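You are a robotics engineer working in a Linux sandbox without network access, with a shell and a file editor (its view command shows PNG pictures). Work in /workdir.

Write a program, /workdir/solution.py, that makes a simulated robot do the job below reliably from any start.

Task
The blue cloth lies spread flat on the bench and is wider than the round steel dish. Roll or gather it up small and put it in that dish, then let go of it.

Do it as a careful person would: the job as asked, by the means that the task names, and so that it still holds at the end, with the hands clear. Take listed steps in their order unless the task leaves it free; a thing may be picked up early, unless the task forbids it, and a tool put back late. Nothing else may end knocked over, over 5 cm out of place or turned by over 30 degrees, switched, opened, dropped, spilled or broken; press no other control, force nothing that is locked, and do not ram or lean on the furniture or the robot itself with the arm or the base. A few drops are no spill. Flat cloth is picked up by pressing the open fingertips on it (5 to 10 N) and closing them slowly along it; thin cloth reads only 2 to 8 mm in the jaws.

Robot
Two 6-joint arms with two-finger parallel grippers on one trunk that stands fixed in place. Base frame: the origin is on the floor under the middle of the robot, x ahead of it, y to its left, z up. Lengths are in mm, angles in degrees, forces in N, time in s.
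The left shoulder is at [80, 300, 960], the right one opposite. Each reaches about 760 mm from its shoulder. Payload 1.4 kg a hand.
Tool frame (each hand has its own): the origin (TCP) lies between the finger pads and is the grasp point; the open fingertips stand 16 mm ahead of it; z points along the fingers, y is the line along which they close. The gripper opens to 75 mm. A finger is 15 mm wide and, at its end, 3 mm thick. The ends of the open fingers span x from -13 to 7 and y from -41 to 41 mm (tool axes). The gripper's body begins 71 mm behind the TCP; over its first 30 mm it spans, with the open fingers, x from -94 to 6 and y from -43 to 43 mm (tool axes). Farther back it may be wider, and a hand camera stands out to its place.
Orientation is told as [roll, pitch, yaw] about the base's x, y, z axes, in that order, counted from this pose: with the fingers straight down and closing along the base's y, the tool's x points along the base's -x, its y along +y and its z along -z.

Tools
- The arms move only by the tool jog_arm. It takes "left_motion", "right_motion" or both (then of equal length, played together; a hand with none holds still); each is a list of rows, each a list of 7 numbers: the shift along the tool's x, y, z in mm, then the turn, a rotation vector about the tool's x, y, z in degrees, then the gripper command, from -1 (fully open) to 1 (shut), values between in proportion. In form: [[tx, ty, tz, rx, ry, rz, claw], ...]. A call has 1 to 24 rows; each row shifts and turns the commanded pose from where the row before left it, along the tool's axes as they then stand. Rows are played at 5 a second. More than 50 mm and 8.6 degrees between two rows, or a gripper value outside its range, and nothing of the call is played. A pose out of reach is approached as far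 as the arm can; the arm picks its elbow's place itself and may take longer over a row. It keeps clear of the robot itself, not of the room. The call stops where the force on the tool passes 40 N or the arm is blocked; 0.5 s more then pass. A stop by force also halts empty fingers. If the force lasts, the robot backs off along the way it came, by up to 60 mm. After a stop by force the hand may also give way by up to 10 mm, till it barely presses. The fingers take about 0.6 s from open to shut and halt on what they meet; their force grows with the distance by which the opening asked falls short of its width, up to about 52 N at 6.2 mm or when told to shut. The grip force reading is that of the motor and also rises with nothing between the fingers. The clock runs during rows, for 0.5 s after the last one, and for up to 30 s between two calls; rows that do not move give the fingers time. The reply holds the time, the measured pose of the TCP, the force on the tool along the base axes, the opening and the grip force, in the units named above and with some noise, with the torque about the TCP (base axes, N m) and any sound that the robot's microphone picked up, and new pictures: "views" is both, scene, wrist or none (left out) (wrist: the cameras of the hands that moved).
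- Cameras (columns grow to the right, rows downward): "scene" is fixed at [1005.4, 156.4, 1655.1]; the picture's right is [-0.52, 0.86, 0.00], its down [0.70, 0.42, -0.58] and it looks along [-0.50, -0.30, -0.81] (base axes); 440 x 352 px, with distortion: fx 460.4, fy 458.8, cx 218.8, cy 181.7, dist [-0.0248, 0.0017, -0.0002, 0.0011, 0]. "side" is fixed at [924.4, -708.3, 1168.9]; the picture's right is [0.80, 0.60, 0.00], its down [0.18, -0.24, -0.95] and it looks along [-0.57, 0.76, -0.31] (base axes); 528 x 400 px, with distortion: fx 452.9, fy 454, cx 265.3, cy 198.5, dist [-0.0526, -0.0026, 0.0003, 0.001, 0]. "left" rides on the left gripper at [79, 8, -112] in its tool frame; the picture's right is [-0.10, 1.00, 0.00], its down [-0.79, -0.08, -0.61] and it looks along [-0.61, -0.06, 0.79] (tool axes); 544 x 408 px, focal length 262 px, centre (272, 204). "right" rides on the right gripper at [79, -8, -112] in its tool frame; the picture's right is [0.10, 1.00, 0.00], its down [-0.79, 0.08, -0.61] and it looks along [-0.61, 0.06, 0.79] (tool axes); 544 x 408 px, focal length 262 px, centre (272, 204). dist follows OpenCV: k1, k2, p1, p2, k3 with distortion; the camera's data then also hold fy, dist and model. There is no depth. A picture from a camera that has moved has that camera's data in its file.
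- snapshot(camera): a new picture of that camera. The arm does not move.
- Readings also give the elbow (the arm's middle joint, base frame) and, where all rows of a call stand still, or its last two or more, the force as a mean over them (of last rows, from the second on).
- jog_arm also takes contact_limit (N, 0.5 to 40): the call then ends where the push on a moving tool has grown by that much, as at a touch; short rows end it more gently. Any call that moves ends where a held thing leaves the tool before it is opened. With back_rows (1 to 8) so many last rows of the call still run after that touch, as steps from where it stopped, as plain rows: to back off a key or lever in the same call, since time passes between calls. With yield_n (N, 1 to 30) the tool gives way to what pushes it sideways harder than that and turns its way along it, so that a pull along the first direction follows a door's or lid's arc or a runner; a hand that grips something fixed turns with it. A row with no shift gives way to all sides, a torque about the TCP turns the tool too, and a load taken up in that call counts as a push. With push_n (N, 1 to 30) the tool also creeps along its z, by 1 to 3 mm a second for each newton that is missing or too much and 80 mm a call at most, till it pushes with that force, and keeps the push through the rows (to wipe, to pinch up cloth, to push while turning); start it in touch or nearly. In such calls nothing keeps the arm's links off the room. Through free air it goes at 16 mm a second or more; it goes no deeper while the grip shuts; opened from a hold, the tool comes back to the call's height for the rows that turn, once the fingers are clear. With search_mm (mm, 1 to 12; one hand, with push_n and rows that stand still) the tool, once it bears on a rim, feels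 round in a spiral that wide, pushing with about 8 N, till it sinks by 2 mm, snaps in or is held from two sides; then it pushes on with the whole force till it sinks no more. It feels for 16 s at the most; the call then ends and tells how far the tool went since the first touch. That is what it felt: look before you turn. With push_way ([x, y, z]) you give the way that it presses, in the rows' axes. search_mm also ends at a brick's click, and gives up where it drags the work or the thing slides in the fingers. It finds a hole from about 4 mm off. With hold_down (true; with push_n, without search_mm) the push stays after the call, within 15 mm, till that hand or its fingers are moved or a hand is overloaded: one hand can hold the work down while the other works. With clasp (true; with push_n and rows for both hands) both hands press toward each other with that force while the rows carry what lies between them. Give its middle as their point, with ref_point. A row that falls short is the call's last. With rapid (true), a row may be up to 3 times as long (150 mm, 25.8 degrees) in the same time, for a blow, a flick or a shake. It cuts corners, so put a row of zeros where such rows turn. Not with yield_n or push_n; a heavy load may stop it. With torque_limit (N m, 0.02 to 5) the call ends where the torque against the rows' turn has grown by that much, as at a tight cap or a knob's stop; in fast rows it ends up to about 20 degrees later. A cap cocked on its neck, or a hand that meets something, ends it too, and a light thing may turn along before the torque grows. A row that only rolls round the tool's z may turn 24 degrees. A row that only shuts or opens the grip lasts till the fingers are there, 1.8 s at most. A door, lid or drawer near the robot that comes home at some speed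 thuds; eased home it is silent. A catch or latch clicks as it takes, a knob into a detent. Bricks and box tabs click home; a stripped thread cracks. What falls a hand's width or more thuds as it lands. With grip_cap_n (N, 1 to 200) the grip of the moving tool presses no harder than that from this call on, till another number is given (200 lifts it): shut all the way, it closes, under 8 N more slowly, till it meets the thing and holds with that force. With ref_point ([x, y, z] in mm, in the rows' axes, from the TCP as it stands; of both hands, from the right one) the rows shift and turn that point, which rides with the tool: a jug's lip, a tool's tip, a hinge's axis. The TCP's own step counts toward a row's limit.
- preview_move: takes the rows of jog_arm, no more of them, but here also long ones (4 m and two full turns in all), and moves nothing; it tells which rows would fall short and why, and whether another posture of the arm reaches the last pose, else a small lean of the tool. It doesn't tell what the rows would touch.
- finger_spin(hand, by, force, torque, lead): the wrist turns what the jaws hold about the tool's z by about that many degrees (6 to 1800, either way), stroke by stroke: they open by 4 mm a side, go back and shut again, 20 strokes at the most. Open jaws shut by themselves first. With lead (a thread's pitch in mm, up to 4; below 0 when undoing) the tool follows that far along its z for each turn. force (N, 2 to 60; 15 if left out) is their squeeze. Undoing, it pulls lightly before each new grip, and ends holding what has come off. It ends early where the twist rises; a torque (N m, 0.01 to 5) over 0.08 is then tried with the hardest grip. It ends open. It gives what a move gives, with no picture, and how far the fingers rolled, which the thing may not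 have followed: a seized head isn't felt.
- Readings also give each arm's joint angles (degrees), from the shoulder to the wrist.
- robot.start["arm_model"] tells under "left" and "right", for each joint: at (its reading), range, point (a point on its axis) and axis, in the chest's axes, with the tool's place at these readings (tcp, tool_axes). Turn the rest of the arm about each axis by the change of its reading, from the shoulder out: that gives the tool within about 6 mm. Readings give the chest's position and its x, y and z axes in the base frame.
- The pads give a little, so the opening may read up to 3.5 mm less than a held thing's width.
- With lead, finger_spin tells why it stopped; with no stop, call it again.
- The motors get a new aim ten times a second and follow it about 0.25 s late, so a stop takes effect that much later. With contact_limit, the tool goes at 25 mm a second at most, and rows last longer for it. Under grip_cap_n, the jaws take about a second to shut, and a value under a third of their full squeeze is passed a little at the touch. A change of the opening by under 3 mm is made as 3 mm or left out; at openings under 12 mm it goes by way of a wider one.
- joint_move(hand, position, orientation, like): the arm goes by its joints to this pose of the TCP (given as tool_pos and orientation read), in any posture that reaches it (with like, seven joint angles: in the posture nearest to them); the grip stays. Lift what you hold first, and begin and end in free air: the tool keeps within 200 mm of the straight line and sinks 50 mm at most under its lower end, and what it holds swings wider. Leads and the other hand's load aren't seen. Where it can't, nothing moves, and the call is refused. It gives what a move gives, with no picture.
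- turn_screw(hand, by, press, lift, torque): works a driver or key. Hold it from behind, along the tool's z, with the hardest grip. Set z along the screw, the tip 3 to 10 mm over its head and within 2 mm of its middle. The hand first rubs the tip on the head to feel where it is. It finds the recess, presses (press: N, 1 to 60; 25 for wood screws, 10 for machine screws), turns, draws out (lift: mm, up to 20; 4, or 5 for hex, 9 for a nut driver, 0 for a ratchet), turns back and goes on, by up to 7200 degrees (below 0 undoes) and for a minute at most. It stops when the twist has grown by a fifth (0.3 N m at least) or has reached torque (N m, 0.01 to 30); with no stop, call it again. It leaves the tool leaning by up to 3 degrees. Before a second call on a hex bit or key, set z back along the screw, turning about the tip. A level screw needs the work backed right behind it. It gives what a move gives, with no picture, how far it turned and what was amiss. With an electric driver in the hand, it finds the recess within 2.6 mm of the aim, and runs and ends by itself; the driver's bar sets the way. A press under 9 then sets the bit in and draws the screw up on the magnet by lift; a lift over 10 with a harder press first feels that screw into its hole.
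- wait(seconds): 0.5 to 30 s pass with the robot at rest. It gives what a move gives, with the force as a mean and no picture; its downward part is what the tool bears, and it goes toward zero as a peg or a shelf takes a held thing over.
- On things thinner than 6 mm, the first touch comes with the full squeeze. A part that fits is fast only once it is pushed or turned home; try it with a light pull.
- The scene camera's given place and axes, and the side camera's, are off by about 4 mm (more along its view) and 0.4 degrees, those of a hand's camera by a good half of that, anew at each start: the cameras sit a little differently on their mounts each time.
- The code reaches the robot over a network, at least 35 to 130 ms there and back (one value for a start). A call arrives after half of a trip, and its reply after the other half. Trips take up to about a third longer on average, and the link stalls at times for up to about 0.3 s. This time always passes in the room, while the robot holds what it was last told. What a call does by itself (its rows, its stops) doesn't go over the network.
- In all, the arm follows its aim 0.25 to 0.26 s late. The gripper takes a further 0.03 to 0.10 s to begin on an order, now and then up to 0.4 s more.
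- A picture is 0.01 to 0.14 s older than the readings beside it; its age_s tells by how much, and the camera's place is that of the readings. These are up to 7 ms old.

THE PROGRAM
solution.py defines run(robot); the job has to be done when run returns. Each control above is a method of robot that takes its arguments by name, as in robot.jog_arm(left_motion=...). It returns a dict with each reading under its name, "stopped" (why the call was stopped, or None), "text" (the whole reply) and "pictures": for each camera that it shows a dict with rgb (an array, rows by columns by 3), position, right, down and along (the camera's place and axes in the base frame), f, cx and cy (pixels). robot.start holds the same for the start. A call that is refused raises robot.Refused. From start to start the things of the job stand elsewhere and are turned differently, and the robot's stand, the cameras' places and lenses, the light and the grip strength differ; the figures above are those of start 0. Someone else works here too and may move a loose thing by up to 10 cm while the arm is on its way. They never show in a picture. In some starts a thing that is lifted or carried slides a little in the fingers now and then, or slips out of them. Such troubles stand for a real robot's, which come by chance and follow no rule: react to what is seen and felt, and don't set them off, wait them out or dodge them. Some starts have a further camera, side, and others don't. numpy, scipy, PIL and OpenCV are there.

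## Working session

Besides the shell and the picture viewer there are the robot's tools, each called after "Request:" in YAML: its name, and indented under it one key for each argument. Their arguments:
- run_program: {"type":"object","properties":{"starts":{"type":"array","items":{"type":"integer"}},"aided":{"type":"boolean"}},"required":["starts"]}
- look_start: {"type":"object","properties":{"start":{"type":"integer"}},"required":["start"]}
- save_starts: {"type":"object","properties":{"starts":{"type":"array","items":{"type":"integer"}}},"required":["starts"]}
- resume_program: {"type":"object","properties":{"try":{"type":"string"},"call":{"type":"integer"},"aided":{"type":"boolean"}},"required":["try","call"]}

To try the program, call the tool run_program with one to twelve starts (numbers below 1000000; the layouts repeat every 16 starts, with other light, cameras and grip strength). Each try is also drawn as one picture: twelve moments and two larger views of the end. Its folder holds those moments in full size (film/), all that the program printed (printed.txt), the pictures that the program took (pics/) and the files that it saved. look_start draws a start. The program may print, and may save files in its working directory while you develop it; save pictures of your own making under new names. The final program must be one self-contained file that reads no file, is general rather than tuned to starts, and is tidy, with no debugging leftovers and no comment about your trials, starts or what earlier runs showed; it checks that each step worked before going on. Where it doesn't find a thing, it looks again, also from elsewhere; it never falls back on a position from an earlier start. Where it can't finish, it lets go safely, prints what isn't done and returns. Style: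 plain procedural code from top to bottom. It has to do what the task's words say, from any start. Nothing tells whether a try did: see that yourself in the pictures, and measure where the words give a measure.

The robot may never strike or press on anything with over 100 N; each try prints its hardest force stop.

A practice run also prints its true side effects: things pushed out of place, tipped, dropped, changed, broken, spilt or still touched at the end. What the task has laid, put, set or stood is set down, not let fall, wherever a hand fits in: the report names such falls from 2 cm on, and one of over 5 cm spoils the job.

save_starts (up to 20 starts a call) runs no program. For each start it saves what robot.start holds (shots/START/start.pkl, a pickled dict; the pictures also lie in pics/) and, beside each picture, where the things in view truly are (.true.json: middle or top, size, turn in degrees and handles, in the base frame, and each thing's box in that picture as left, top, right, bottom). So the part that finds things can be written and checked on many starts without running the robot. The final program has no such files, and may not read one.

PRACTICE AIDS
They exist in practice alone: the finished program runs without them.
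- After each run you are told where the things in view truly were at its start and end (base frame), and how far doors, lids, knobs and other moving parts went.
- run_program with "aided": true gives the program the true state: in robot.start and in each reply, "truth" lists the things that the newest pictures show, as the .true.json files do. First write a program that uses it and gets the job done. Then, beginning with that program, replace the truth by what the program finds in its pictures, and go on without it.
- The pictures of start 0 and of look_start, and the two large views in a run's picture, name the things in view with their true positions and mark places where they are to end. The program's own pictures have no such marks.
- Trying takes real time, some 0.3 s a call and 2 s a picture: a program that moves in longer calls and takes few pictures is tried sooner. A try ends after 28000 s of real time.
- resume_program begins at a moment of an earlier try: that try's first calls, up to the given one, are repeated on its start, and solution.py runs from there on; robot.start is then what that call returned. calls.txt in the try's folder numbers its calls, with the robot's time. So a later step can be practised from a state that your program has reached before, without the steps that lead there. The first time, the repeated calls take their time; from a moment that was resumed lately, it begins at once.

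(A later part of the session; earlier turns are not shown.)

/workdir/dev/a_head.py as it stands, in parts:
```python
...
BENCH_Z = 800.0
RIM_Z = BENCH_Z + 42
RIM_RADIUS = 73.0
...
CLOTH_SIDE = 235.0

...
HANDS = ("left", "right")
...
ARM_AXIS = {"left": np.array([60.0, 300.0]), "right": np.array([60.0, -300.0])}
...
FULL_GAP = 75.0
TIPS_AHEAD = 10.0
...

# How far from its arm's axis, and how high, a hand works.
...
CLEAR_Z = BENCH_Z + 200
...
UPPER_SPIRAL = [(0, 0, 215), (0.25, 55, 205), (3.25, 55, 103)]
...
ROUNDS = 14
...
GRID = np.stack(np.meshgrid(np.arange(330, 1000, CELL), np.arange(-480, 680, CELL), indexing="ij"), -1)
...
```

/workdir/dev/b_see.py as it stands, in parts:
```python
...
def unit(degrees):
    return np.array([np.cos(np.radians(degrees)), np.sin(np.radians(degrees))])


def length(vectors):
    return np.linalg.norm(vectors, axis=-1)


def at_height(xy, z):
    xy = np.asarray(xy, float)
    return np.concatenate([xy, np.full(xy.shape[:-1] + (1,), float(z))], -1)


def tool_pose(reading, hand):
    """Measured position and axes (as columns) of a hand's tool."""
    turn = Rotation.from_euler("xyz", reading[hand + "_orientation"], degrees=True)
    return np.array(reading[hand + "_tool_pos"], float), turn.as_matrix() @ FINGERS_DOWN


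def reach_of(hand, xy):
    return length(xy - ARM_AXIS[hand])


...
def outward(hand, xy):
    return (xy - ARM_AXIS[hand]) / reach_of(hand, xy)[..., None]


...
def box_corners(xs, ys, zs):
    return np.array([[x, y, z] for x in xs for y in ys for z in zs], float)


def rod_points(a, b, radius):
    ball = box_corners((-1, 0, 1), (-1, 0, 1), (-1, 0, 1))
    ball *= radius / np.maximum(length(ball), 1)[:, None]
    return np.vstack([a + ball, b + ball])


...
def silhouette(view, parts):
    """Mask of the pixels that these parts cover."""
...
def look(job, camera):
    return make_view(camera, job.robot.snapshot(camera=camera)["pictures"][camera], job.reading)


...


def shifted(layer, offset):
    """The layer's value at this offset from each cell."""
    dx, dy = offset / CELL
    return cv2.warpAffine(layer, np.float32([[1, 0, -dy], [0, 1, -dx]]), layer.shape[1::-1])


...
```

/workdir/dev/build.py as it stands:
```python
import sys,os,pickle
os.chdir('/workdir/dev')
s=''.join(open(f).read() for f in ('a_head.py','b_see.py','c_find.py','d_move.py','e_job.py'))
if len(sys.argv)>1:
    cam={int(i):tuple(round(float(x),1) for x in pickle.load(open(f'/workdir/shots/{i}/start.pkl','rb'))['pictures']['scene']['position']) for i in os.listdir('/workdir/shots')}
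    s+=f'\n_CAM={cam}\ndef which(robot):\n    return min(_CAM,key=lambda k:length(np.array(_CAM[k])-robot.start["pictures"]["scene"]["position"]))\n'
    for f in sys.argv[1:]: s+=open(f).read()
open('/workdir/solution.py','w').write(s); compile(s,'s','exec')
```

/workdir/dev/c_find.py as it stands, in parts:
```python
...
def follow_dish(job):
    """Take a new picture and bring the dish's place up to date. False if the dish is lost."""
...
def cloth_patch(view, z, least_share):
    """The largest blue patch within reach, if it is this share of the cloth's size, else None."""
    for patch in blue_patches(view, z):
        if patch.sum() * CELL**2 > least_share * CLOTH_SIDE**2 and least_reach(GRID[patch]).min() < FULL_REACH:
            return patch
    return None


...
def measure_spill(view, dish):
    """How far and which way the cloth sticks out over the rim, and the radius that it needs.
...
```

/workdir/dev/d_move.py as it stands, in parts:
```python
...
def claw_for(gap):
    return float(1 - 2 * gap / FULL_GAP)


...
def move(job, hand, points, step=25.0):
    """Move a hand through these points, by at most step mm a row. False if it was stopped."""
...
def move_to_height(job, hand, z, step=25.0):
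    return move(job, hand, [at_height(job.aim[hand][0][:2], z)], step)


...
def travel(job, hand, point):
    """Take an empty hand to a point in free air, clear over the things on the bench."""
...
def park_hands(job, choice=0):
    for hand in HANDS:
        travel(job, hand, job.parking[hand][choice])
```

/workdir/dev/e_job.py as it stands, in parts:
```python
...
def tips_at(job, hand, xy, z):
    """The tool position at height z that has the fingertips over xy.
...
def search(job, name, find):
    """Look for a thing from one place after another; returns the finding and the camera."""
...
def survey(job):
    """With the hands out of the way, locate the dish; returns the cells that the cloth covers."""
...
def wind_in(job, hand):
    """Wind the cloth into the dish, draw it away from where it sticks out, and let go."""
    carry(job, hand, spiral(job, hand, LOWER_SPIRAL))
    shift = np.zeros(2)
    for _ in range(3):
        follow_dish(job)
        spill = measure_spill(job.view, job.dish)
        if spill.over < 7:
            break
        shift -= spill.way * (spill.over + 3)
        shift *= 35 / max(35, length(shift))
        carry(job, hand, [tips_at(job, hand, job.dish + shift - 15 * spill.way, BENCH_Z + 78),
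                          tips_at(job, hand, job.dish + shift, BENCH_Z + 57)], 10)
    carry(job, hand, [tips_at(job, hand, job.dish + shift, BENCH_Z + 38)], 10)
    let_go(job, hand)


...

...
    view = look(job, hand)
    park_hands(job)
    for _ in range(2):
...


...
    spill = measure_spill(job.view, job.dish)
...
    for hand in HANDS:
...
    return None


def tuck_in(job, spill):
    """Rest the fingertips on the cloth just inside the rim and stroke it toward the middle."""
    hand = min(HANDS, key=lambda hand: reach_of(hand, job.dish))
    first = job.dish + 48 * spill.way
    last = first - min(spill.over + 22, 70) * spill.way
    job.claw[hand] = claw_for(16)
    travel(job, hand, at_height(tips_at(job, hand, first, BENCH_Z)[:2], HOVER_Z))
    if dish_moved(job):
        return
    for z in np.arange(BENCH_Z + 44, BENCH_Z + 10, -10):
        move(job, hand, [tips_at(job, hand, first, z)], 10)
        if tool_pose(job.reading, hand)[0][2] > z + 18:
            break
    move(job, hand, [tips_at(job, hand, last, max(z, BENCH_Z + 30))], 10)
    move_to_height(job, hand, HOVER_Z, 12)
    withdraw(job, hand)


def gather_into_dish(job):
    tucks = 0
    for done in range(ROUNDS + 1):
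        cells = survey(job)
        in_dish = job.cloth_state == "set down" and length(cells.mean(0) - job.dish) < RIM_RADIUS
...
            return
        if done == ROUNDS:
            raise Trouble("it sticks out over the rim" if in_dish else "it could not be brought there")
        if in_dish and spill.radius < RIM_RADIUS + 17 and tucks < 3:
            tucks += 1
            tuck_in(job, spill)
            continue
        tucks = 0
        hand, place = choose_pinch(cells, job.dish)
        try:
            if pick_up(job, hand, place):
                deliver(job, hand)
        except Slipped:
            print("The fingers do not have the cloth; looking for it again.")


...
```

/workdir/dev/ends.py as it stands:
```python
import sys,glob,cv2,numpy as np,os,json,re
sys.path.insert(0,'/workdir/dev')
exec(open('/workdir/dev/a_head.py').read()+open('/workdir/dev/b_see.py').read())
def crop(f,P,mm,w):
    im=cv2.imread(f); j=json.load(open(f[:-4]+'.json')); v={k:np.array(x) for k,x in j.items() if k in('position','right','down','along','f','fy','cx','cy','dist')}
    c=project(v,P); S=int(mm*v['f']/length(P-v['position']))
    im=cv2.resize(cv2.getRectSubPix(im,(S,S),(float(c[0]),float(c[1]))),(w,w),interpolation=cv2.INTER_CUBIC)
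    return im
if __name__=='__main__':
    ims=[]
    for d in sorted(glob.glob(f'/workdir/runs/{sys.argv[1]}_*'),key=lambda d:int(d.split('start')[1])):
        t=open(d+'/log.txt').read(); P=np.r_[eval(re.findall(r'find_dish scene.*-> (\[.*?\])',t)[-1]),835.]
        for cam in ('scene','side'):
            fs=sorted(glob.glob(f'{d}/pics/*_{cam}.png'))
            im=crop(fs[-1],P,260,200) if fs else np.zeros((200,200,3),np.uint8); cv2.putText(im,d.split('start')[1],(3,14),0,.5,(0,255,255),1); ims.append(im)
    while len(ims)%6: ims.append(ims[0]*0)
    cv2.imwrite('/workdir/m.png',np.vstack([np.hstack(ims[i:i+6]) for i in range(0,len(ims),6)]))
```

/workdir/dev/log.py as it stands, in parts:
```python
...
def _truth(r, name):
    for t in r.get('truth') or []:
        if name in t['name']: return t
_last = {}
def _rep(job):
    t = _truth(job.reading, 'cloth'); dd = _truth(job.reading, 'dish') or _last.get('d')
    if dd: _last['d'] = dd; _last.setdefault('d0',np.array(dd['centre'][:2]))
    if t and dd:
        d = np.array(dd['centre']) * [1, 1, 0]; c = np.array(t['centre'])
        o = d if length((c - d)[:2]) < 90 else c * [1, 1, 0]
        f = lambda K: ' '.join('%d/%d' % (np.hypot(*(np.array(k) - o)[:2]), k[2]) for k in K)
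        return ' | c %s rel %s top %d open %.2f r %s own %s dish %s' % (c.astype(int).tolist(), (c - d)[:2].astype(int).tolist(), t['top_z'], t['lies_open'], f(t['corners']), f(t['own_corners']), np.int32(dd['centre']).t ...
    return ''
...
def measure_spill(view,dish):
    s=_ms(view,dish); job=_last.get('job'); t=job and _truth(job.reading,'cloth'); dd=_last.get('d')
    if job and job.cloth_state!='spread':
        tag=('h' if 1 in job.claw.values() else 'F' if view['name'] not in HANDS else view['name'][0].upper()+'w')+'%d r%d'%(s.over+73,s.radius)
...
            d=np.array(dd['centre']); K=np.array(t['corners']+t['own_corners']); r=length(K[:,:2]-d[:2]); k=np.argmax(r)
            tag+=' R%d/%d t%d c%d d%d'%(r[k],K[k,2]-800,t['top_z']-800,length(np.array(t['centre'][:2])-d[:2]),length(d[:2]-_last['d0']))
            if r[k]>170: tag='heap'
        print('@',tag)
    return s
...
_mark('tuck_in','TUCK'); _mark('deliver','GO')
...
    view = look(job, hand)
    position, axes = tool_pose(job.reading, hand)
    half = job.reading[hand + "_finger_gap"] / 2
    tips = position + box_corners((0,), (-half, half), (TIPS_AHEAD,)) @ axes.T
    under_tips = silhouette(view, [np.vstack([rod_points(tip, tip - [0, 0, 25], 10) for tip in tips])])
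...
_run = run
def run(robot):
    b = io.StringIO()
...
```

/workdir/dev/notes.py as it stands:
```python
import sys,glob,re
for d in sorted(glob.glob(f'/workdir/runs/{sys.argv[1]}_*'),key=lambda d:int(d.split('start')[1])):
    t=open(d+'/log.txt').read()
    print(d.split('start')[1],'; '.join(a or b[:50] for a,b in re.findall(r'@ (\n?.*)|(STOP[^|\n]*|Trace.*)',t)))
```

View /workdir/m.png

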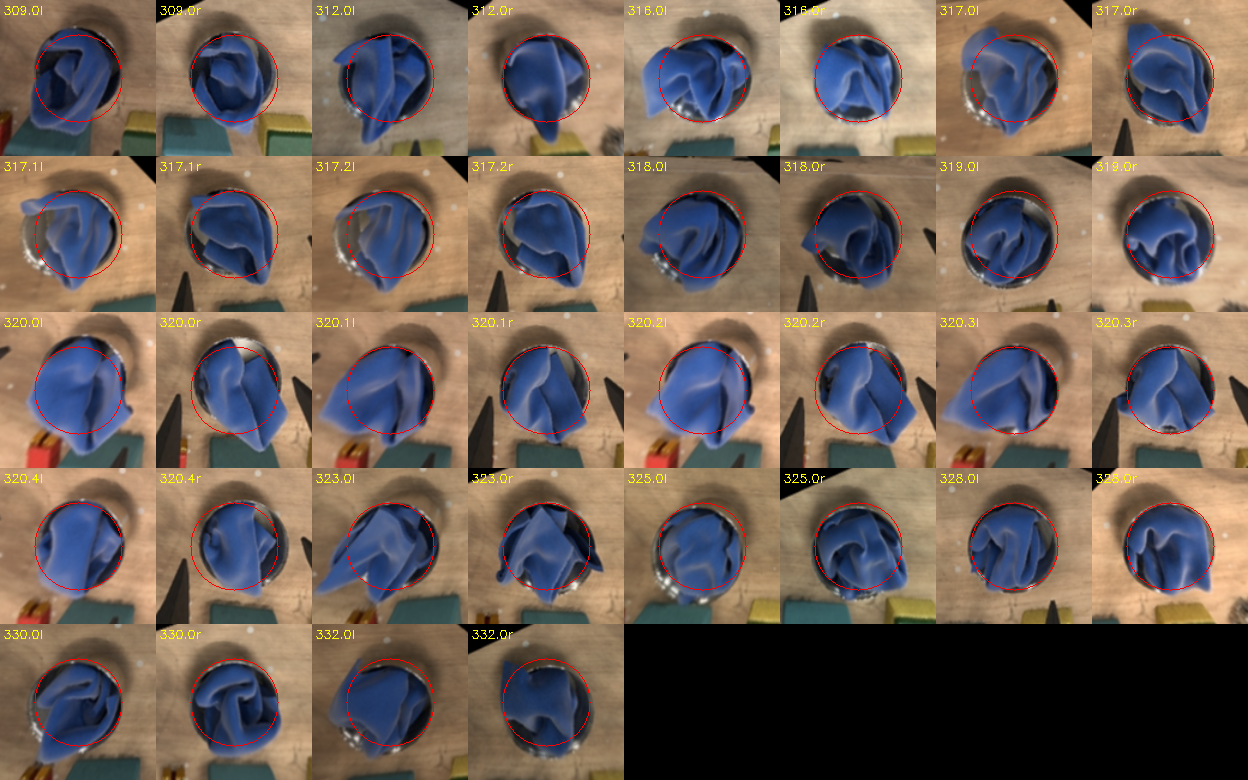

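```bash
cd /workdir/dev && python3 - <<'EOF'
a=open('a_head.py').read()
a=a.replace("LOWER_SPIRAL = [(3.25, 55, 103), (4.5, 50, 83), (5.25, 40, 74), (5.75, 27, 62), (6.25, 24, 58), (6.5, 0, 58)]",
"LOWER_SPIRAL = [(3.25, 55, 103), (4.25, 38, 90), (5.25, 27, 72), (6.25, 18, 60), (6.5, 0, 58)]")
a=a.replace("RIM_RADIUS = 73.0\n","RIM_RADIUS = 73.0\nHEAP_Z = RIM_Z + 6\n")
open('a_head.py','w').write(a)
c=open('c_find.py').read().replace("RIM_Z + 6","HEAP_Z")
open('c_find.py','w').write(c)
b=open('b_see.py').read()
b=b.replace('''def shifted(layer''','''def aligned(view, seen, true):
    """The view with its camera turned so that what it shows at one point comes to lie at another."""
    turn = Rotation.align_vectors([true - view["position"]], [seen - view["position"]])[0]
    return dict(view, **{axis: turn.apply(view[axis]) for axis in ("right", "down", "along")})


def shifted(layer''')
open('b_see.py','w').write(b)
e=open('e_job.py').read()
e=e.replace('''def tuck_in(job''','''def spill_seen_by(job, hand, middle):
    """The spill on the robot's side of the dish; the hand's camera is trued on the cloth's middle."""
    distance = min(520, reach_of(hand, job.dish) - 150)
    travel(job, hand, at_height(ARM_AXIS[hand] + distance * outward(hand, job.dish), CLEAR_Z + 20))
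    view = look(job, hand)
    park_hands(job)
    for _ in range(2):
        patch = cloth_patch(view, HEAP_Z, 0.1)
        if patch is not None:
            view = aligned(view, at_height(GRID[patch].mean(0), HEAP_Z), at_height(middle, HEAP_Z))
    return measure_spill(view, job.dish)


def find_spill(job, middle, allowed):
    """Look at the filled dish from all sides. The first spill of more than is allowed, or None."""
    spill = measure_spill(job.view, job.dish)
    if spill.over > allowed:
        return spill
    for hand in HANDS:
        spill = spill_seen_by(job, hand, middle)
        if spill.over > allowed + HAND_VIEW_ERROR:
            return spill
    return None


def tuck_in(job''')
old=e[e.index("        spill = measure_spill(job.view, job.dish)\n        if in_dish and spill.over"):e.index("        if done == ROUNDS")]
e=e.replace(old,'''        spill = find_spill(job, cells.mean(0), 6 + done) if in_dish else None
        if in_dish and spill is None:
            return
''')
open('e_job.py','w').write(e)
a=open('a_head.py').read()
a=a.replace("TIPS_AHEAD = 10.0\n","TIPS_AHEAD = 10.0\nHAND_VIEW_ERROR = 6.0\n")
open('a_head.py','w').write(a)
l=open('log.py').read()
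l=l.replace("tag=('h' if 1 in job.claw.values() else 'F')","tag=('h' if 1 in job.claw.values() else 'F' if view['name'] not in HANDS else view['name'][0].upper()+'w')").replace("        if t and dd:\n            d=np.array(dd['centre']); K","        if t and dd and view['name'] not in HANDS:\n            d=np.array(dd['centre']); K")
l=l.replace("_run = run\n",'''def _share(job,hand):
    view = look(job, hand)
    position, axes = tool_pose(job.reading, hand)
    half = job.reading[hand + "_finger_gap"] / 2
    tips = position + box_corners((0,), (-half, half), (TIPS_AHEAD,)) @ axes.T
    under_tips = silhouette(view, [np.vstack([rod_points(tip, tip - [0, 0, 25], 10) for tip in tips])])
    s=np.sum(view["blue"] & under_tips)/np.sum(under_tips); print('# share %.2f claw %.1f'%(s,job.claw[hand])); return s>0.2
cloth_on_fingers=_share
_run = run
''')
open('log.py','w').write(l)
EOF
python3 build.py log.py && python3 -W ignore mock.py 9 && tail -5 /tmp/mk/log.txt | cut -c1-150
cat > /tmp/x.py <<'EOF'

_g=gather_into_dish
def gather_into_dish(job):
    c=survey(job); job.cloth_state='set down'; print(find_spill(job,job.dish,6)); tuck_in(job,SimpleNamespace(over=12,way=unit(30),radius=70))
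EOF
python3 build.py /tmp/x.py log.py && python3 -W ignore mock.py 9 && tail -22 /tmp/mk/log.txt | cut -c1-150; python3 build.py log.py
```

```text
* cloth_on_fingers dish=[720, 12] right -> False
Not done: the cloth is not gathered in the dish; it could not be brought there.
# share 0.02 claw -1.0
* cloth_on_fingers dish=[720, 12] left -> False
# share 0.01 claw -1.0
* cloth_on_fingers dish=[720, 12] right -> False
The cloth lies gathered in the dish.
@ F73 r0
* measure_spill scene [720, 12] -> spill(0,<0,r0)
  l t6 n10 aim [537, 92, 1020] at [537, 92, 1020] tilt 33 F [-1, 1, 0] gap 75.0/0 
  l t8 n10 aim [360, 300, 960] at [360, 300, 960] tilt 19 F [-1, 1, 0] gap 75.0/0 
@ Lw241 r141
* measure_spill left [720, 12] -> spill(168,<124,r141)
namespace(over=np.float64(168.8594633252956), way=array([-0.56231002,  0.8269265 ]), radius=141.54869079589844)
@ TUCK
  l t12 n16 aim [722, 51, 905] at [722, 51, 905] tilt 64 F [-1, 1, 0] gap 16.0/0 
* follow_dish dish=[720, 12] -> True
  l t14 n7 aim [722, 51, 844] at [722, 51, 844] tilt 61 F [-1, 1, 0] gap 16.0/0 
  l t15 n2 aim [722, 51, 834] at [722, 51, 834] tilt 61 F [-1, 1, 0] gap 16.0/0 
  l t16 n2 aim [722, 51, 824] at [722, 51, 824] tilt 61 F [-1, 1, 0] gap 16.0/0 
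  l t17 n2 aim [722, 51, 814] at [722, 51, 814] tilt 61 F [-1, 1, 0] gap 16.0/0 
  l t18 n4 aim [716, 26, 830] at [716, 26, 830] tilt 62 F [-1, 1, 0] gap 16.0/0 
  l t20 n7 aim [716, 26, 905] at [716, 26, 905] tilt 65 F [-1, 1, 0] gap 16.0/0 
  l t21 n1 aim [716, 26, 900] at [716, 26, 900] tilt 64 F [-1, 1, 0] gap 16.0/0 
  l t22 n7 aim [716, 26, 1000] at [716, 26, 1000] tilt 72 F [-1, 1, 0] gap 75.0/0 
# share nan claw -1.0
* cloth_on_fingers dish=[720, 12] left -> False
* tuck_in dish=[720, 12] spill(12,<29,r70) -> None
The cloth lies gathered in the dish.
```

```bash
cd /workdir/dev && python3 - <<'EOF'
e=open('e_job.py').read()
old=e[e.index('def find_spill'):e.index('def tuck_in')]
e=e.replace(old,'''def find_spill(job, middle, allowed):
    """Look at the filled dish from all sides. The first spill of more than is allowed, or None."""
    if measure_spill(job.view, job.dish).over <= allowed:
        for hand in HANDS:
            spill = spill_seen_by(job, hand, middle)
            if spill.over > allowed + HAND_VIEW_ERROR:
                return spill
        follow_dish(job)
    spill = measure_spill(job.view, job.dish)
    return spill if spill.over > allowed else None


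''')
open('e_job.py','w').write(e)
EOF
python3 build.py /tmp/x.py log.py && python3 -W ignore mock.py 9 && tail -1 /tmp/mk/log.txt | cut -c1-150; python3 build.py log.py
```

```text
The cloth lies gathered in the dish.
The cloth lies gathered in the dish.
```

Request:
run_program:
  starts: [208,211,336,337,338,339,340,341,345,347,349,351]
  aided: true

```text
start 208: the program ran to its end; ended at 94 s after 58 calls; force stops 0; side effects: none; picture: runs/015_start208/film.png
truly, at the start (base frame, mm): microfibre cloth middle [641.0, 191.0, 803.0], its own corners [[526.0, 318.0, 803.0], [512.0, 85.0, 804.0], [748.0, 69.0, 803.0], [762.0, 303.0, 803.0]], 100% lying open; steel parts dish middle [656.0, -201.0, 821.0], turned 5.0 degrees
truly, at the end (base frame, mm): microfibre cloth middle [660.0, -188.0, 836.0], its own corners [[687.0, -179.0, 817.0], [615.0, -244.0, 819.0], [613.0, -264.0, 851.0], [681.0, -145.0, 824.0]], 26% lying open; steel parts dish middle [656.0, -201.0, 821.0], turned 5.0 degrees
truly, parts that move: right bench drawer slides from 0 (shut) to 605 (open) mm: 0 at the start, 0 to 0 on the way, 0 at the end; tester switch slides from 0 (shut) to 22 (open) mm: 0 at the start, 0 to 0 on the way, 0 at the end
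The cloth lies gathered in the dish.

start 211: the program ran to its end; ended at 100 s after 54 calls; force stops 0; side effects: none; picture: runs/015_start211/film.png
truly, at the start (base frame, mm): microfibre cloth middle [700.0, 252.0, 803.0], its own corners [[577.0, 371.0, 803.0], [579.0, 137.0, 804.0], [816.0, 138.0, 803.0], [813.0, 372.0, 803.0]], 100% lying open; steel parts dish middle [716.0, -122.0, 821.0], turned 7.0 degrees
truly, at the end (base frame, mm): microfibre cloth middle [714.0, -123.0, 839.0], its own corners [[734.0, -177.0, 817.0], [767.0, -152.0, 840.0], [775.0, -124.0, 817.0], [694.0, -112.0, 819.0]], 25% lying open; steel parts dish middle [716.0, -122.0, 821.0], turned 7.0 degrees
truly, parts that move: right bench drawer slides from 0 (shut) to 605 (open) mm: 0 at the start, 0 to 0 on the way, 0 at the end; tester switch slides from 0 (shut) to 22 (open) mm: 0 at the start, 0 to 0 on the way, 0 at the end
The cloth lies gathered in the dish.

start 336: the program ran to its end; ended at 92 s after 54 calls; force stops 0; side effects: none; picture: runs/015_start336/film.png
truly, at the start (base frame, mm): microfibre cloth middle [641.0, 191.0, 803.0], its own corners [[526.0, 318.0, 803.0], [512.0, 85.0, 804.0], [748.0, 69.0, 803.0], [762.0, 303.0, 803.0]], 100% lying open; steel parts dish middle [656.0, -201.0, 821.0], turned 5.0 degrees
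truly, at the end (base frame, mm): microfibre cloth middle [656.0, -197.0, 837.0], its own corners [[611.0, -189.0, 817.0], [617.0, -248.0, 821.0], [619.0, -245.0, 837.0], [626.0, -170.0, 817.0]], 23% lying open; steel parts dish middle [656.0, -201.0, 821.0], turned 5.0 degrees
truly, parts that move: right bench drawer slides from 0 (shut) to 605 (open) mm: 0 at the start, 0 to 0 on the way, 0 at the end; tester switch slides from 0 (shut) to 22 (open) mm: 0 at the start, 0 to 0 on the way, 0 at the end
The cloth lies gathered in the dish.

start 337: the program ran to its end; ended at 67 s after 36 calls; force stops 0; side effects: none; picture: runs/015_start337/film.png
truly, at the start (base frame, mm): microfibre cloth middle [646.0, 172.0, 803.0], its own corners [[541.0, 307.0, 803.0], [509.0, 76.0, 804.0], [744.0, 42.0, 803.0], [775.0, 273.0, 803.0]], 100% lying open; steel parts dish middle [589.0, -87.0, 821.0], turned 122.0 degrees
truly, at the end (base frame, mm): microfibre cloth middle [586.0, -93.0, 837.0], its own corners [[536.0, -61.0, 817.0], [573.0, -144.0, 817.0], [586.0, -91.0, 817.0], [574.0, -72.0, 818.0]], 23% lying open; steel parts dish middle [589.0, -87.0, 821.0], turned 122.0 degrees
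truly, parts that move: right bench drawer slides from 0 (shut) to 605 (open) mm: 0 at the start, 0 to 0 on the way, 0 at the end; tester switch slides from 0 (shut) to 22 (open) mm: 0 at the start, 0 to 0 on the way, 0 at the end
The cloth lies gathered in the dish.

start 338: the program ran to its end; ended at 69 s after 36 calls; force stops 0; side effects: none; picture: runs/015_start338/film.png
truly, at the start (base frame, mm): microfibre cloth middle [639.0, 238.0, 803.0], its own corners [[520.0, 361.0, 803.0], [515.0, 127.0, 804.0], [752.0, 121.0, 803.0], [756.0, 354.0, 803.0]], 100% lying open; steel parts dish middle [636.0, -20.0, 821.0], turned -17.0 degrees
truly, at the end (base frame, mm): microfibre cloth middle [627.0, -22.0, 836.0], its own corners [[573.0, -18.0, 847.0], [617.0, -32.0, 817.0], [622.0, -28.0, 817.0], [571.0, -7.0, 839.0]], 22% lying open; steel parts dish middle [636.0, -20.0, 821.0], turned -17.0 degrees
truly, parts that move: right bench drawer slides from 0 (shut) to 605 (open) mm: 0 at the start, 0 to 0 on the way, 0 at the end; tester switch slides from 0 (shut) to 22 (open) mm: 0 at the start, 0 to 0 on the way, 0 at the end
The cloth lies gathered in the dish.

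start 339: the program ran to its end; ended at 100 s after 54 calls; force stops 0; side effects: none; picture: runs/015_start339/film.png
truly, at the start (base frame, mm): microfibre cloth middle [700.0, 252.0, 803.0], its own corners [[577.0, 371.0, 803.0], [579.0, 137.0, 804.0], [816.0, 138.0, 803.0], [813.0, 372.0, 803.0]], 100% lying open; steel parts dish middle [716.0, -122.0, 821.0], turned 7.0 degrees
truly, at the end (base frame, mm): microfibre cloth middle [729.0, -116.0, 840.0], its own corners [[688.0, -137.0, 817.0], [680.0, -173.0, 826.0], [710.0, -153.0, 817.0], [695.0, -87.0, 817.0]], 22% lying open; steel parts dish middle [716.0, -122.0, 821.0], turned 7.0 degrees
truly, parts that move: tester switch slides from 0 (shut) to 22 (open) mm: 0 at the start, 0 to 0 on the way, 0 at the end; right bench drawer slides from 0 (shut) to 605 (open) mm: 0 at the start, 0 to 0 on the way, 0 at the end
The cloth lies gathered in the dish.

start 340: the program ran to its end; ended at 110 s after 56 calls; force stops 0; side effects: none; picture: runs/015_start340/film.png
truly, at the start (base frame, mm): microfibre cloth middle [660.0, 313.0, 803.0], its own corners [[532.0, 427.0, 803.0], [543.0, 193.0, 804.0], [780.0, 203.0, 803.0], [768.0, 437.0, 803.0]], 100% lying open; steel parts dish middle [696.0, 89.0, 821.0], turned 98.0 degrees
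truly, at the end (base frame, mm): microfibre cloth middle [701.0, 74.0, 838.0], its own corners [[655.0, 147.0, 846.0], [714.0, 49.0, 816.0], [753.0, 86.0, 817.0], [664.0, 145.0, 830.0]], 25% lying open; steel parts dish middle [696.0, 89.0, 821.0], turned 98.0 degrees
truly, parts that move: right bench drawer slides from 0 (shut) to 605 (open) mm: 0 at the start, 0 to 0 on the way, 0 at the end; tester switch slides from 0 (shut) to 22 (open) mm: 0 at the start, 0 to 0 on the way, 0 at the end
The cloth lies gathered in the dish.

start 341: the program ran to its end; ended at 104 s after 56 calls; force stops 0; side effects: none; picture: runs/015_start341/film.png
truly, at the start (base frame, mm): microfibre cloth middle [674.0, 231.0, 803.0], its own corners [[560.0, 358.0, 803.0], [545.0, 125.0, 804.0], [781.0, 108.0, 803.0], [796.0, 342.0, 803.0]], 100% lying open; steel parts dish middle [691.0, -75.0, 821.0], turned 8.0 degrees
truly, at the end (base frame, mm): microfibre cloth middle [680.0, -73.0, 838.0], its own corners [[671.0, -89.0, 817.0], [700.0, -133.0, 817.0], [721.0, -150.0, 850.0], [741.0, -60.0, 818.0]], 21% lying open; steel parts dish middle [691.0, -75.0, 821.0], turned 8.0 degrees
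truly, parts that move: right bench drawer slides from 0 (shut) to 605 (open) mm: 0 at the start, 0 to 0 on the way, 0 at the end; tester switch slides from 0 (shut) to 22 (open) mm: 0 at the start, 0 to 0 on the way, 0 at the end
The cloth lies gathered in the dish.

start 345: the program ran to its end; ended at 73 s after 36 calls; force stops 0; side effects: none; picture: runs/015_start345/film.png
truly, at the start (base frame, mm): microfibre cloth middle [674.0, 349.0, 803.0], its own corners [[544.0, 461.0, 803.0], [560.0, 228.0, 804.0], [796.0, 242.0, 803.0], [781.0, 475.0, 803.0]], 100% lying open; steel parts dish middle [718.0, 23.0, 821.0], turned -138.0 degrees
truly, at the end (base frame, mm): microfibre cloth middle [722.0, 19.0, 836.0], its own corners [[654.0, 14.0, 837.0], [714.0, -9.0, 817.0], [725.0, -26.0, 817.0], [757.0, 68.0, 818.0]], 23% lying open; steel parts dish middle [718.0, 23.0, 821.0], turned -138.0 degrees
truly, parts that move: right bench drawer slides from 0 (shut) to 605 (open) mm: 0 at the start, 0 to 0 on the way, 0 at the end; tester switch slides from 0 (shut) to 22 (open) mm: 0 at the start, 0 to 0 on the way, 0 at the end
The cloth lies gathered in the dish.

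start 347: the program ran to its end; ended at 76 s after 40 calls; force stops 0; side effects: none; picture: runs/015_start347/film.png
truly, at the start (base frame, mm): microfibre cloth middle [704.0, 217.0, 803.0], its own corners [[588.0, 343.0, 803.0], [576.0, 110.0, 804.0], [812.0, 95.0, 803.0], [824.0, 329.0, 803.0]], 100% lying open; steel parts dish middle [679.0, -25.0, 821.0], turned -164.0 degrees
truly, at the end (base frame, mm): microfibre cloth middle [670.0, -28.0, 839.0], its own corners [[611.0, -19.0, 848.0], [670.0, -83.0, 817.0], [702.0, -79.0, 817.0], [679.0, -44.0, 817.0]], 24% lying open; steel parts dish middle [679.0, -25.0, 821.0], turned -164.0 degrees
truly, parts that move: tester switch slides from 0 (shut) to 22 (open) mm: 0 at the start, 0 to 0 on the way, 0 at the end; right bench drawer slides from 0 (shut) to 605 (open) mm: 0 at the start, 0 to 0 on the way, 0 at the end
The cloth lies gathered in the dish.

start 349: the program ran to its end; ended at 91 s after 54 calls; force stops 0; side effects: none; picture: runs/015_start349/film.png
truly, at the start (base frame, mm): microfibre cloth middle [597.0, 261.0, 803.0], its own corners [[468.0, 373.0, 803.0], [483.0, 140.0, 804.0], [719.0, 153.0, 803.0], [704.0, 386.0, 803.0]], 100% lying open; steel parts dish middle [612.0, -142.0, 821.0], turned -74.0 degrees
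truly, at the end (base frame, mm): microfibre cloth middle [617.0, -153.0, 840.0], its own corners [[543.0, -148.0, 846.0], [663.0, -180.0, 829.0], [636.0, -143.0, 817.0], [605.0, -103.0, 819.0]], 23% lying open; steel parts dish middle [612.0, -142.0, 821.0], turned -74.0 degrees
truly, parts that move: right bench drawer slides from 0 (shut) to 605 (open) mm: 0 at the start, 0 to 0 on the way, 0 at the end; tester switch slides from 0 (shut) to 22 (open) mm: 0 at the start, 0 to 0 on the way, 0 at the end
The cloth lies gathered in the dish.

start 351: the program ran to its end; ended at 64 s after 36 calls; force stops 0; side effects: none; picture: runs/015_start351/film.png
truly, at the start (base frame, mm): microfibre cloth middle [618.0, 337.0, 803.0], its own corners [[488.0, 448.0, 803.0], [505.0, 215.0, 804.0], [741.0, 231.0, 803.0], [724.0, 464.0, 803.0]], 100% lying open; steel parts dish middle [625.0, 132.0, 821.0], turned 163.0 degrees
truly, at the end (base frame, mm): microfibre cloth middle [625.0, 133.0, 837.0], its own corners [[560.0, 136.0, 843.0], [631.0, 89.0, 817.0], [654.0, 73.0, 837.0], [635.0, 191.0, 818.0]], 24% lying open; steel parts dish middle [625.0, 132.0, 821.0], turned 163.0 degrees
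truly, parts that move: right bench drawer slides from 0 (shut) to 605 (open) mm: 0 at the start, 0 to 0 on the way, 0 at the end; tester switch slides from 0 (shut) to 22 (open) mm: 0 at the start, 0 to 0 on the way, 0 at the end
The cloth lies gathered in the dish.
```

```bash
cd /workdir/dev; python3 notes.py 015; grep -h '# share' ../runs/015_*/log.txt | sort -k5,5 -k3,3n | awk '{printf "%s/%s ",$3,$5}'
```

```text
208 GO l7; GO r10; h95 r84 R103/30 t67 c11 d0; h85 r81 R90/48 t69 c12 d0; h73 r72 R73/48 t70 c17 d0; F74 r76 R76/51 t73 c13 d0; Lw74 r73; Rw75 r72; F74 r76 R76/51 t73 c13 d0
211 GO l6; GO r5; h76 r75 R71/57 t79 c1 d0; F78 r76 R72/56 t90 c2 d0; Lw76 r69; Rw81 r75; F78 r76 R72/56 t90 c2 d0
336 GO l8; GO r10; h71 r55 R68/44 t72 c5 d0; F72 r73 R69/51 t75 c4 d0; Lw80 r70; Rw78 r67; F72 r73 R69/51 t75 c4 d0
337 GO l4; h77 r73 R69/47 t71 c7 d0; F78 r76 R72/54 t71 c6 d0; Lw73 r70; Rw70 r71; F78 r76 R72/54 t71 c6 d0
338 GO l6; h72 r71 R67/38 t66 c11 d0; F72 r69 R66/39 t71 c9 d0; Lw68 r65; Rw68 r66; F72 r69 R66/39 t71 c9 d0
339 GO l6; GO r10; h76 r69 R70/45 t92 c13 d0; F76 r71 R70/44 t96 c14 d0; Lw82 r69; Rw81 r72; F76 r71 R70/44 t96 c14 d0
340 GO l7; h73 r59 R78/68 t68 c2 d0; OOR ['left hand out of reach, approached as far as the arm can: row 1 (row 1: the arm is stretched; short by 0.0 mm and 3.0 degrees)']; F74 r71 R78/69 t77 c3 d0; Lw76 r68; Rw86 r74; TUCK; F80 r74 R75/56 t89 c15 d0; Lw82 r75; Rw76 r70; F80 r74 R75/56 t89 c15 d0
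341 GO l8; GO r10; h84 r77 R89/53 t72 c10 d0; h74 r73 R77/49 t76 c12 d0; F75 r74 R80/50 t77 c11 d0; Lw73 r69; Rw83 r77; F75 r74 R80/50 t77 c11 d0
345 GO l7; h76 r71 R72/52 t70 c7 d0; F76 r69 R72/51 t73 c5 d0; Lw78 r68; Rw72 r65; F76 r69 R72/51 t73 c5 d0
347 GO l7; h87 r77 R90/51 t75 c6 d0; h80 r74 R84/56 t85 c6 d0; h75 r72 R80/56 t79 c9 d0; F76 r76 R81/58 t80 c9 d0; Lw80 r68; Rw80 r68; F76 r76 R81/58 t80 c9 d0
349 GO l7; GO r8; h74 r69 R74/52 t81 c12 d0; F74 r71 R76/50 t84 c12 d0; Lw70 r67; Rw81 r71; F74 r71 R76/50 t84 c12 d0
351 GO l8; h72 r71 R71/49 t66 c1 d0; F73 r71 R71/49 t87 c1 d0; Lw76 r73; Rw77 r65; F73 r71 R71/49 t87 c1 d0
0.00/-1.0 0.00/-1.0 0.00/-1.0 0.00/-1.0 0.00/-1.0 0.00/-1.0 0.00/-1.0 0.00/-1.0 0.00/-1.0 0.00/-1.0 0.00/-1.0 0.00/-1.0 0.00/-1.0 0.00/-1.0 0.00/-1.0 0.00/-1.0 0.00/-1.0 0.00/-1.0 0.00/-1.0 0.64/1.0 0.72/1.0 0.74/1.0 0.75/1.0 0.76/1.0 0.77/1.0 0.77/1.0 0.78/1.0 0.84/1.0 0.85/1.0 0.85/1.0 0.86/1.0 0.86/1.0 0.87/1.0 0.90/1.0 0.93/1.0 0.93/1.0 0.95/1.0 
```

```bash
cd /workdir/dev && python3 - <<'EOF'
import glob,re
for d in sorted(glob.glob('/workdir/runs/015_*')):
    L=[l for l in open(d+'/log.txt') if l.startswith('  ')]
    i=[k for k,l in enumerate(L) if re.search(r'aim \[\d+, -?\d+, 838\]',l)][0]
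    s=d[-3:]+' '+L[i][2]+' tilt'+re.search(r'tilt (\d+)',L[i])[1]
    for l in L[i-1:i+4]:
        s+=' | z%s top%s c%s'%(re.search(r'at \[\d+, -?\d+, (\d+)',l)[1],re.search(r'top (\d+)',l)[1][1:],re.search(r'c \[\d+, -?\d+, (\d+)',l)[1][1:])
    print(s)
EOF
python3 ends.py 015
```

```text
208 r tilt37 | z867 top70 c34 | z860 top68 c32 | z858 top66 c31 | z890 top77 c36 | z989 top73 c36
211 r tilt49 | z856 top79 c37 | z853 top78 c36 | z854 top82 c37 | z887 top89 c39 | z987 top90 c39
336 r tilt33 | z862 top72 c36 | z854 top69 c34 | z855 top72 c35 | z888 top75 c37 | z987 top75 c37
337 l tilt46 | z863 top71 c38 | z851 top68 c35 | z850 top68 c35 | z886 top71 c37 | z986 top71 c37
338 l tilt45 | z860 top66 c35 | z852 top64 c33 | z855 top66 c34 | z889 top71 c36 | z989 top71 c36
339 r tilt56 | z863 top92 c38 | z860 top90 c37 | z860 top94 c39 | z888 top96 c40 | z987 top96 c40
340 l tilt51 | z859 top68 c32 | z857 top68 c32 | z860 top69 c34 | z890 top77 c36 | z989 top77 c36
341 r tilt51 | z867 top76 c39 | z853 top70 c34 | z856 top74 c37 | z889 top77 c38 | z987 top77 c38
345 l tilt58 | z857 top70 c34 | z854 top69 c34 | z856 top72 c35 | z888 top73 c36 | z986 top73 c36
347 l tilt50 | z862 top79 c39 | z853 top73 c37 | z850 top72 c37 | z889 top80 c39 | z992 top80 c39
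349 r tilt24 | z858 top81 c37 | z852 top78 c36 | z849 top83 c38 | z892 top84 c40 | z992 top84 c40
351 l tilt29 | z858 top66 c34 | z849 top61 c31 | z846 top65 c33 | z887 top87 c37 | z991 top87 c37
```

View /workdir/runs/015_start339/film.png

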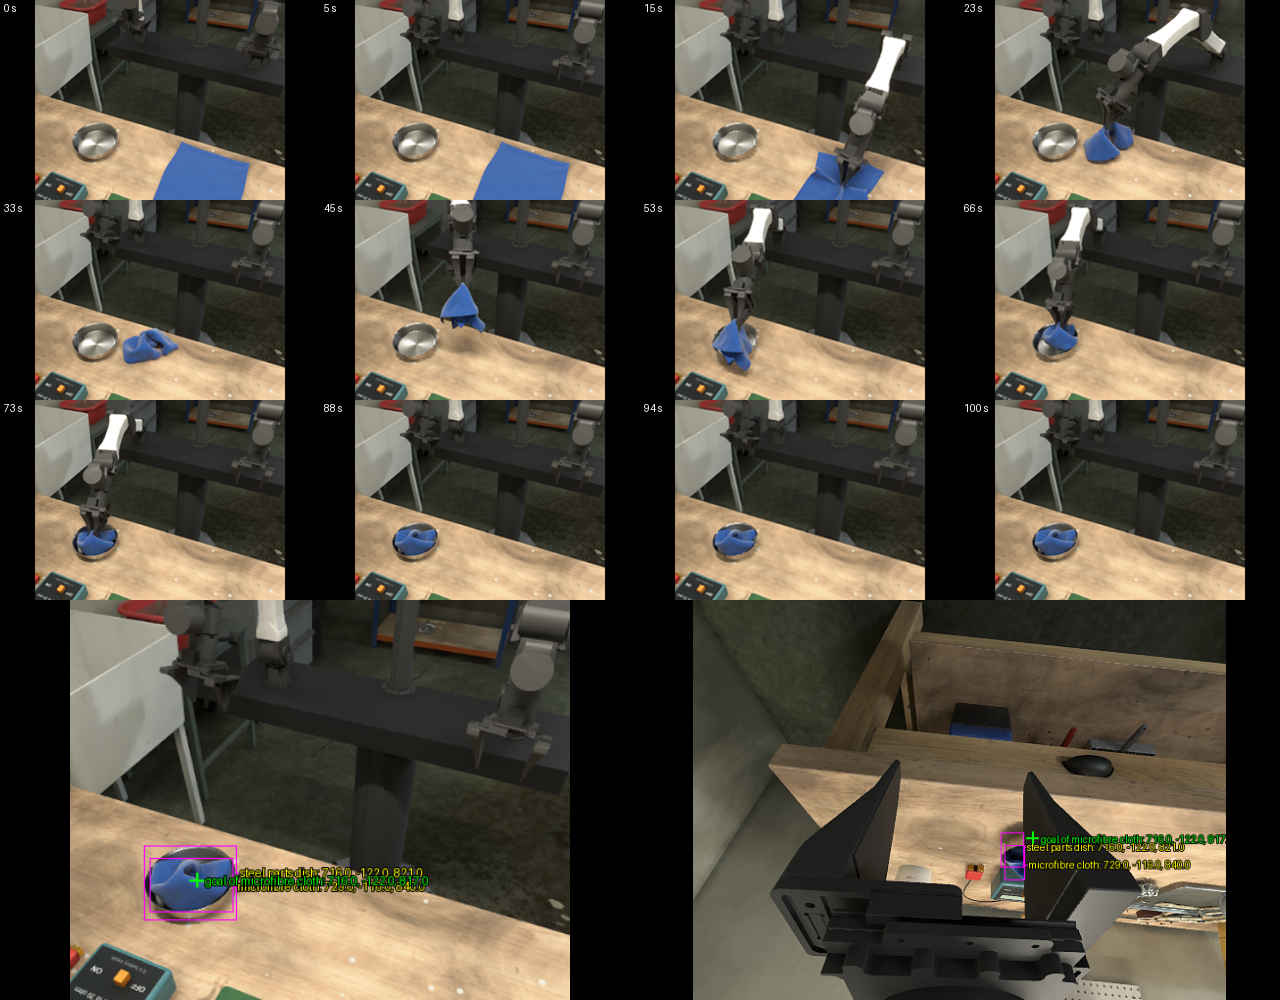

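```bash
cd /workdir/dev && cat > x5.py <<'EOF'

def st(job,tag):
    t=_truth(job.reading,'cloth'); d=np.array(_last['d']['centre']); K=np.array(t['corners']+t['own_corners']); r=length(K[:,:2]-d[:2])
    print('@ %s R%d t%d c%d'%(tag,r.max(),t['top_z']-800,t['centre'][2]-800))
_let_go=let_go
def let_go(job,hand):
    xy=job.aim[hand][0][:2].copy()
    if length(xy-job.dish)>80: return _let_go(job,hand)
    st(job,'low'); move_to_height(job,hand,BENCH_Z+5,10); st(job,'deep'); move_to_height(job,hand,BENCH_Z+45,10); st(job,'back')
    _let_go(job,hand); st(job,'FREE')
    out=outward(hand,job.dish); job.claw[hand]=claw_for(50)
    for k in (0,25,-25):
        p=job.dish+k*out
        move(job,hand,[tips_at(job,hand,p,915)],25); move(job,hand,[tips_at(job,hand,p,830)],12); move(job,hand,[tips_at(job,hand,p,930)],15); st(job,'P%d'%k)
def find_spill(job,m,a): return None
EOF
python3 build.py x5.py log.py
```

```text
(no output)
```

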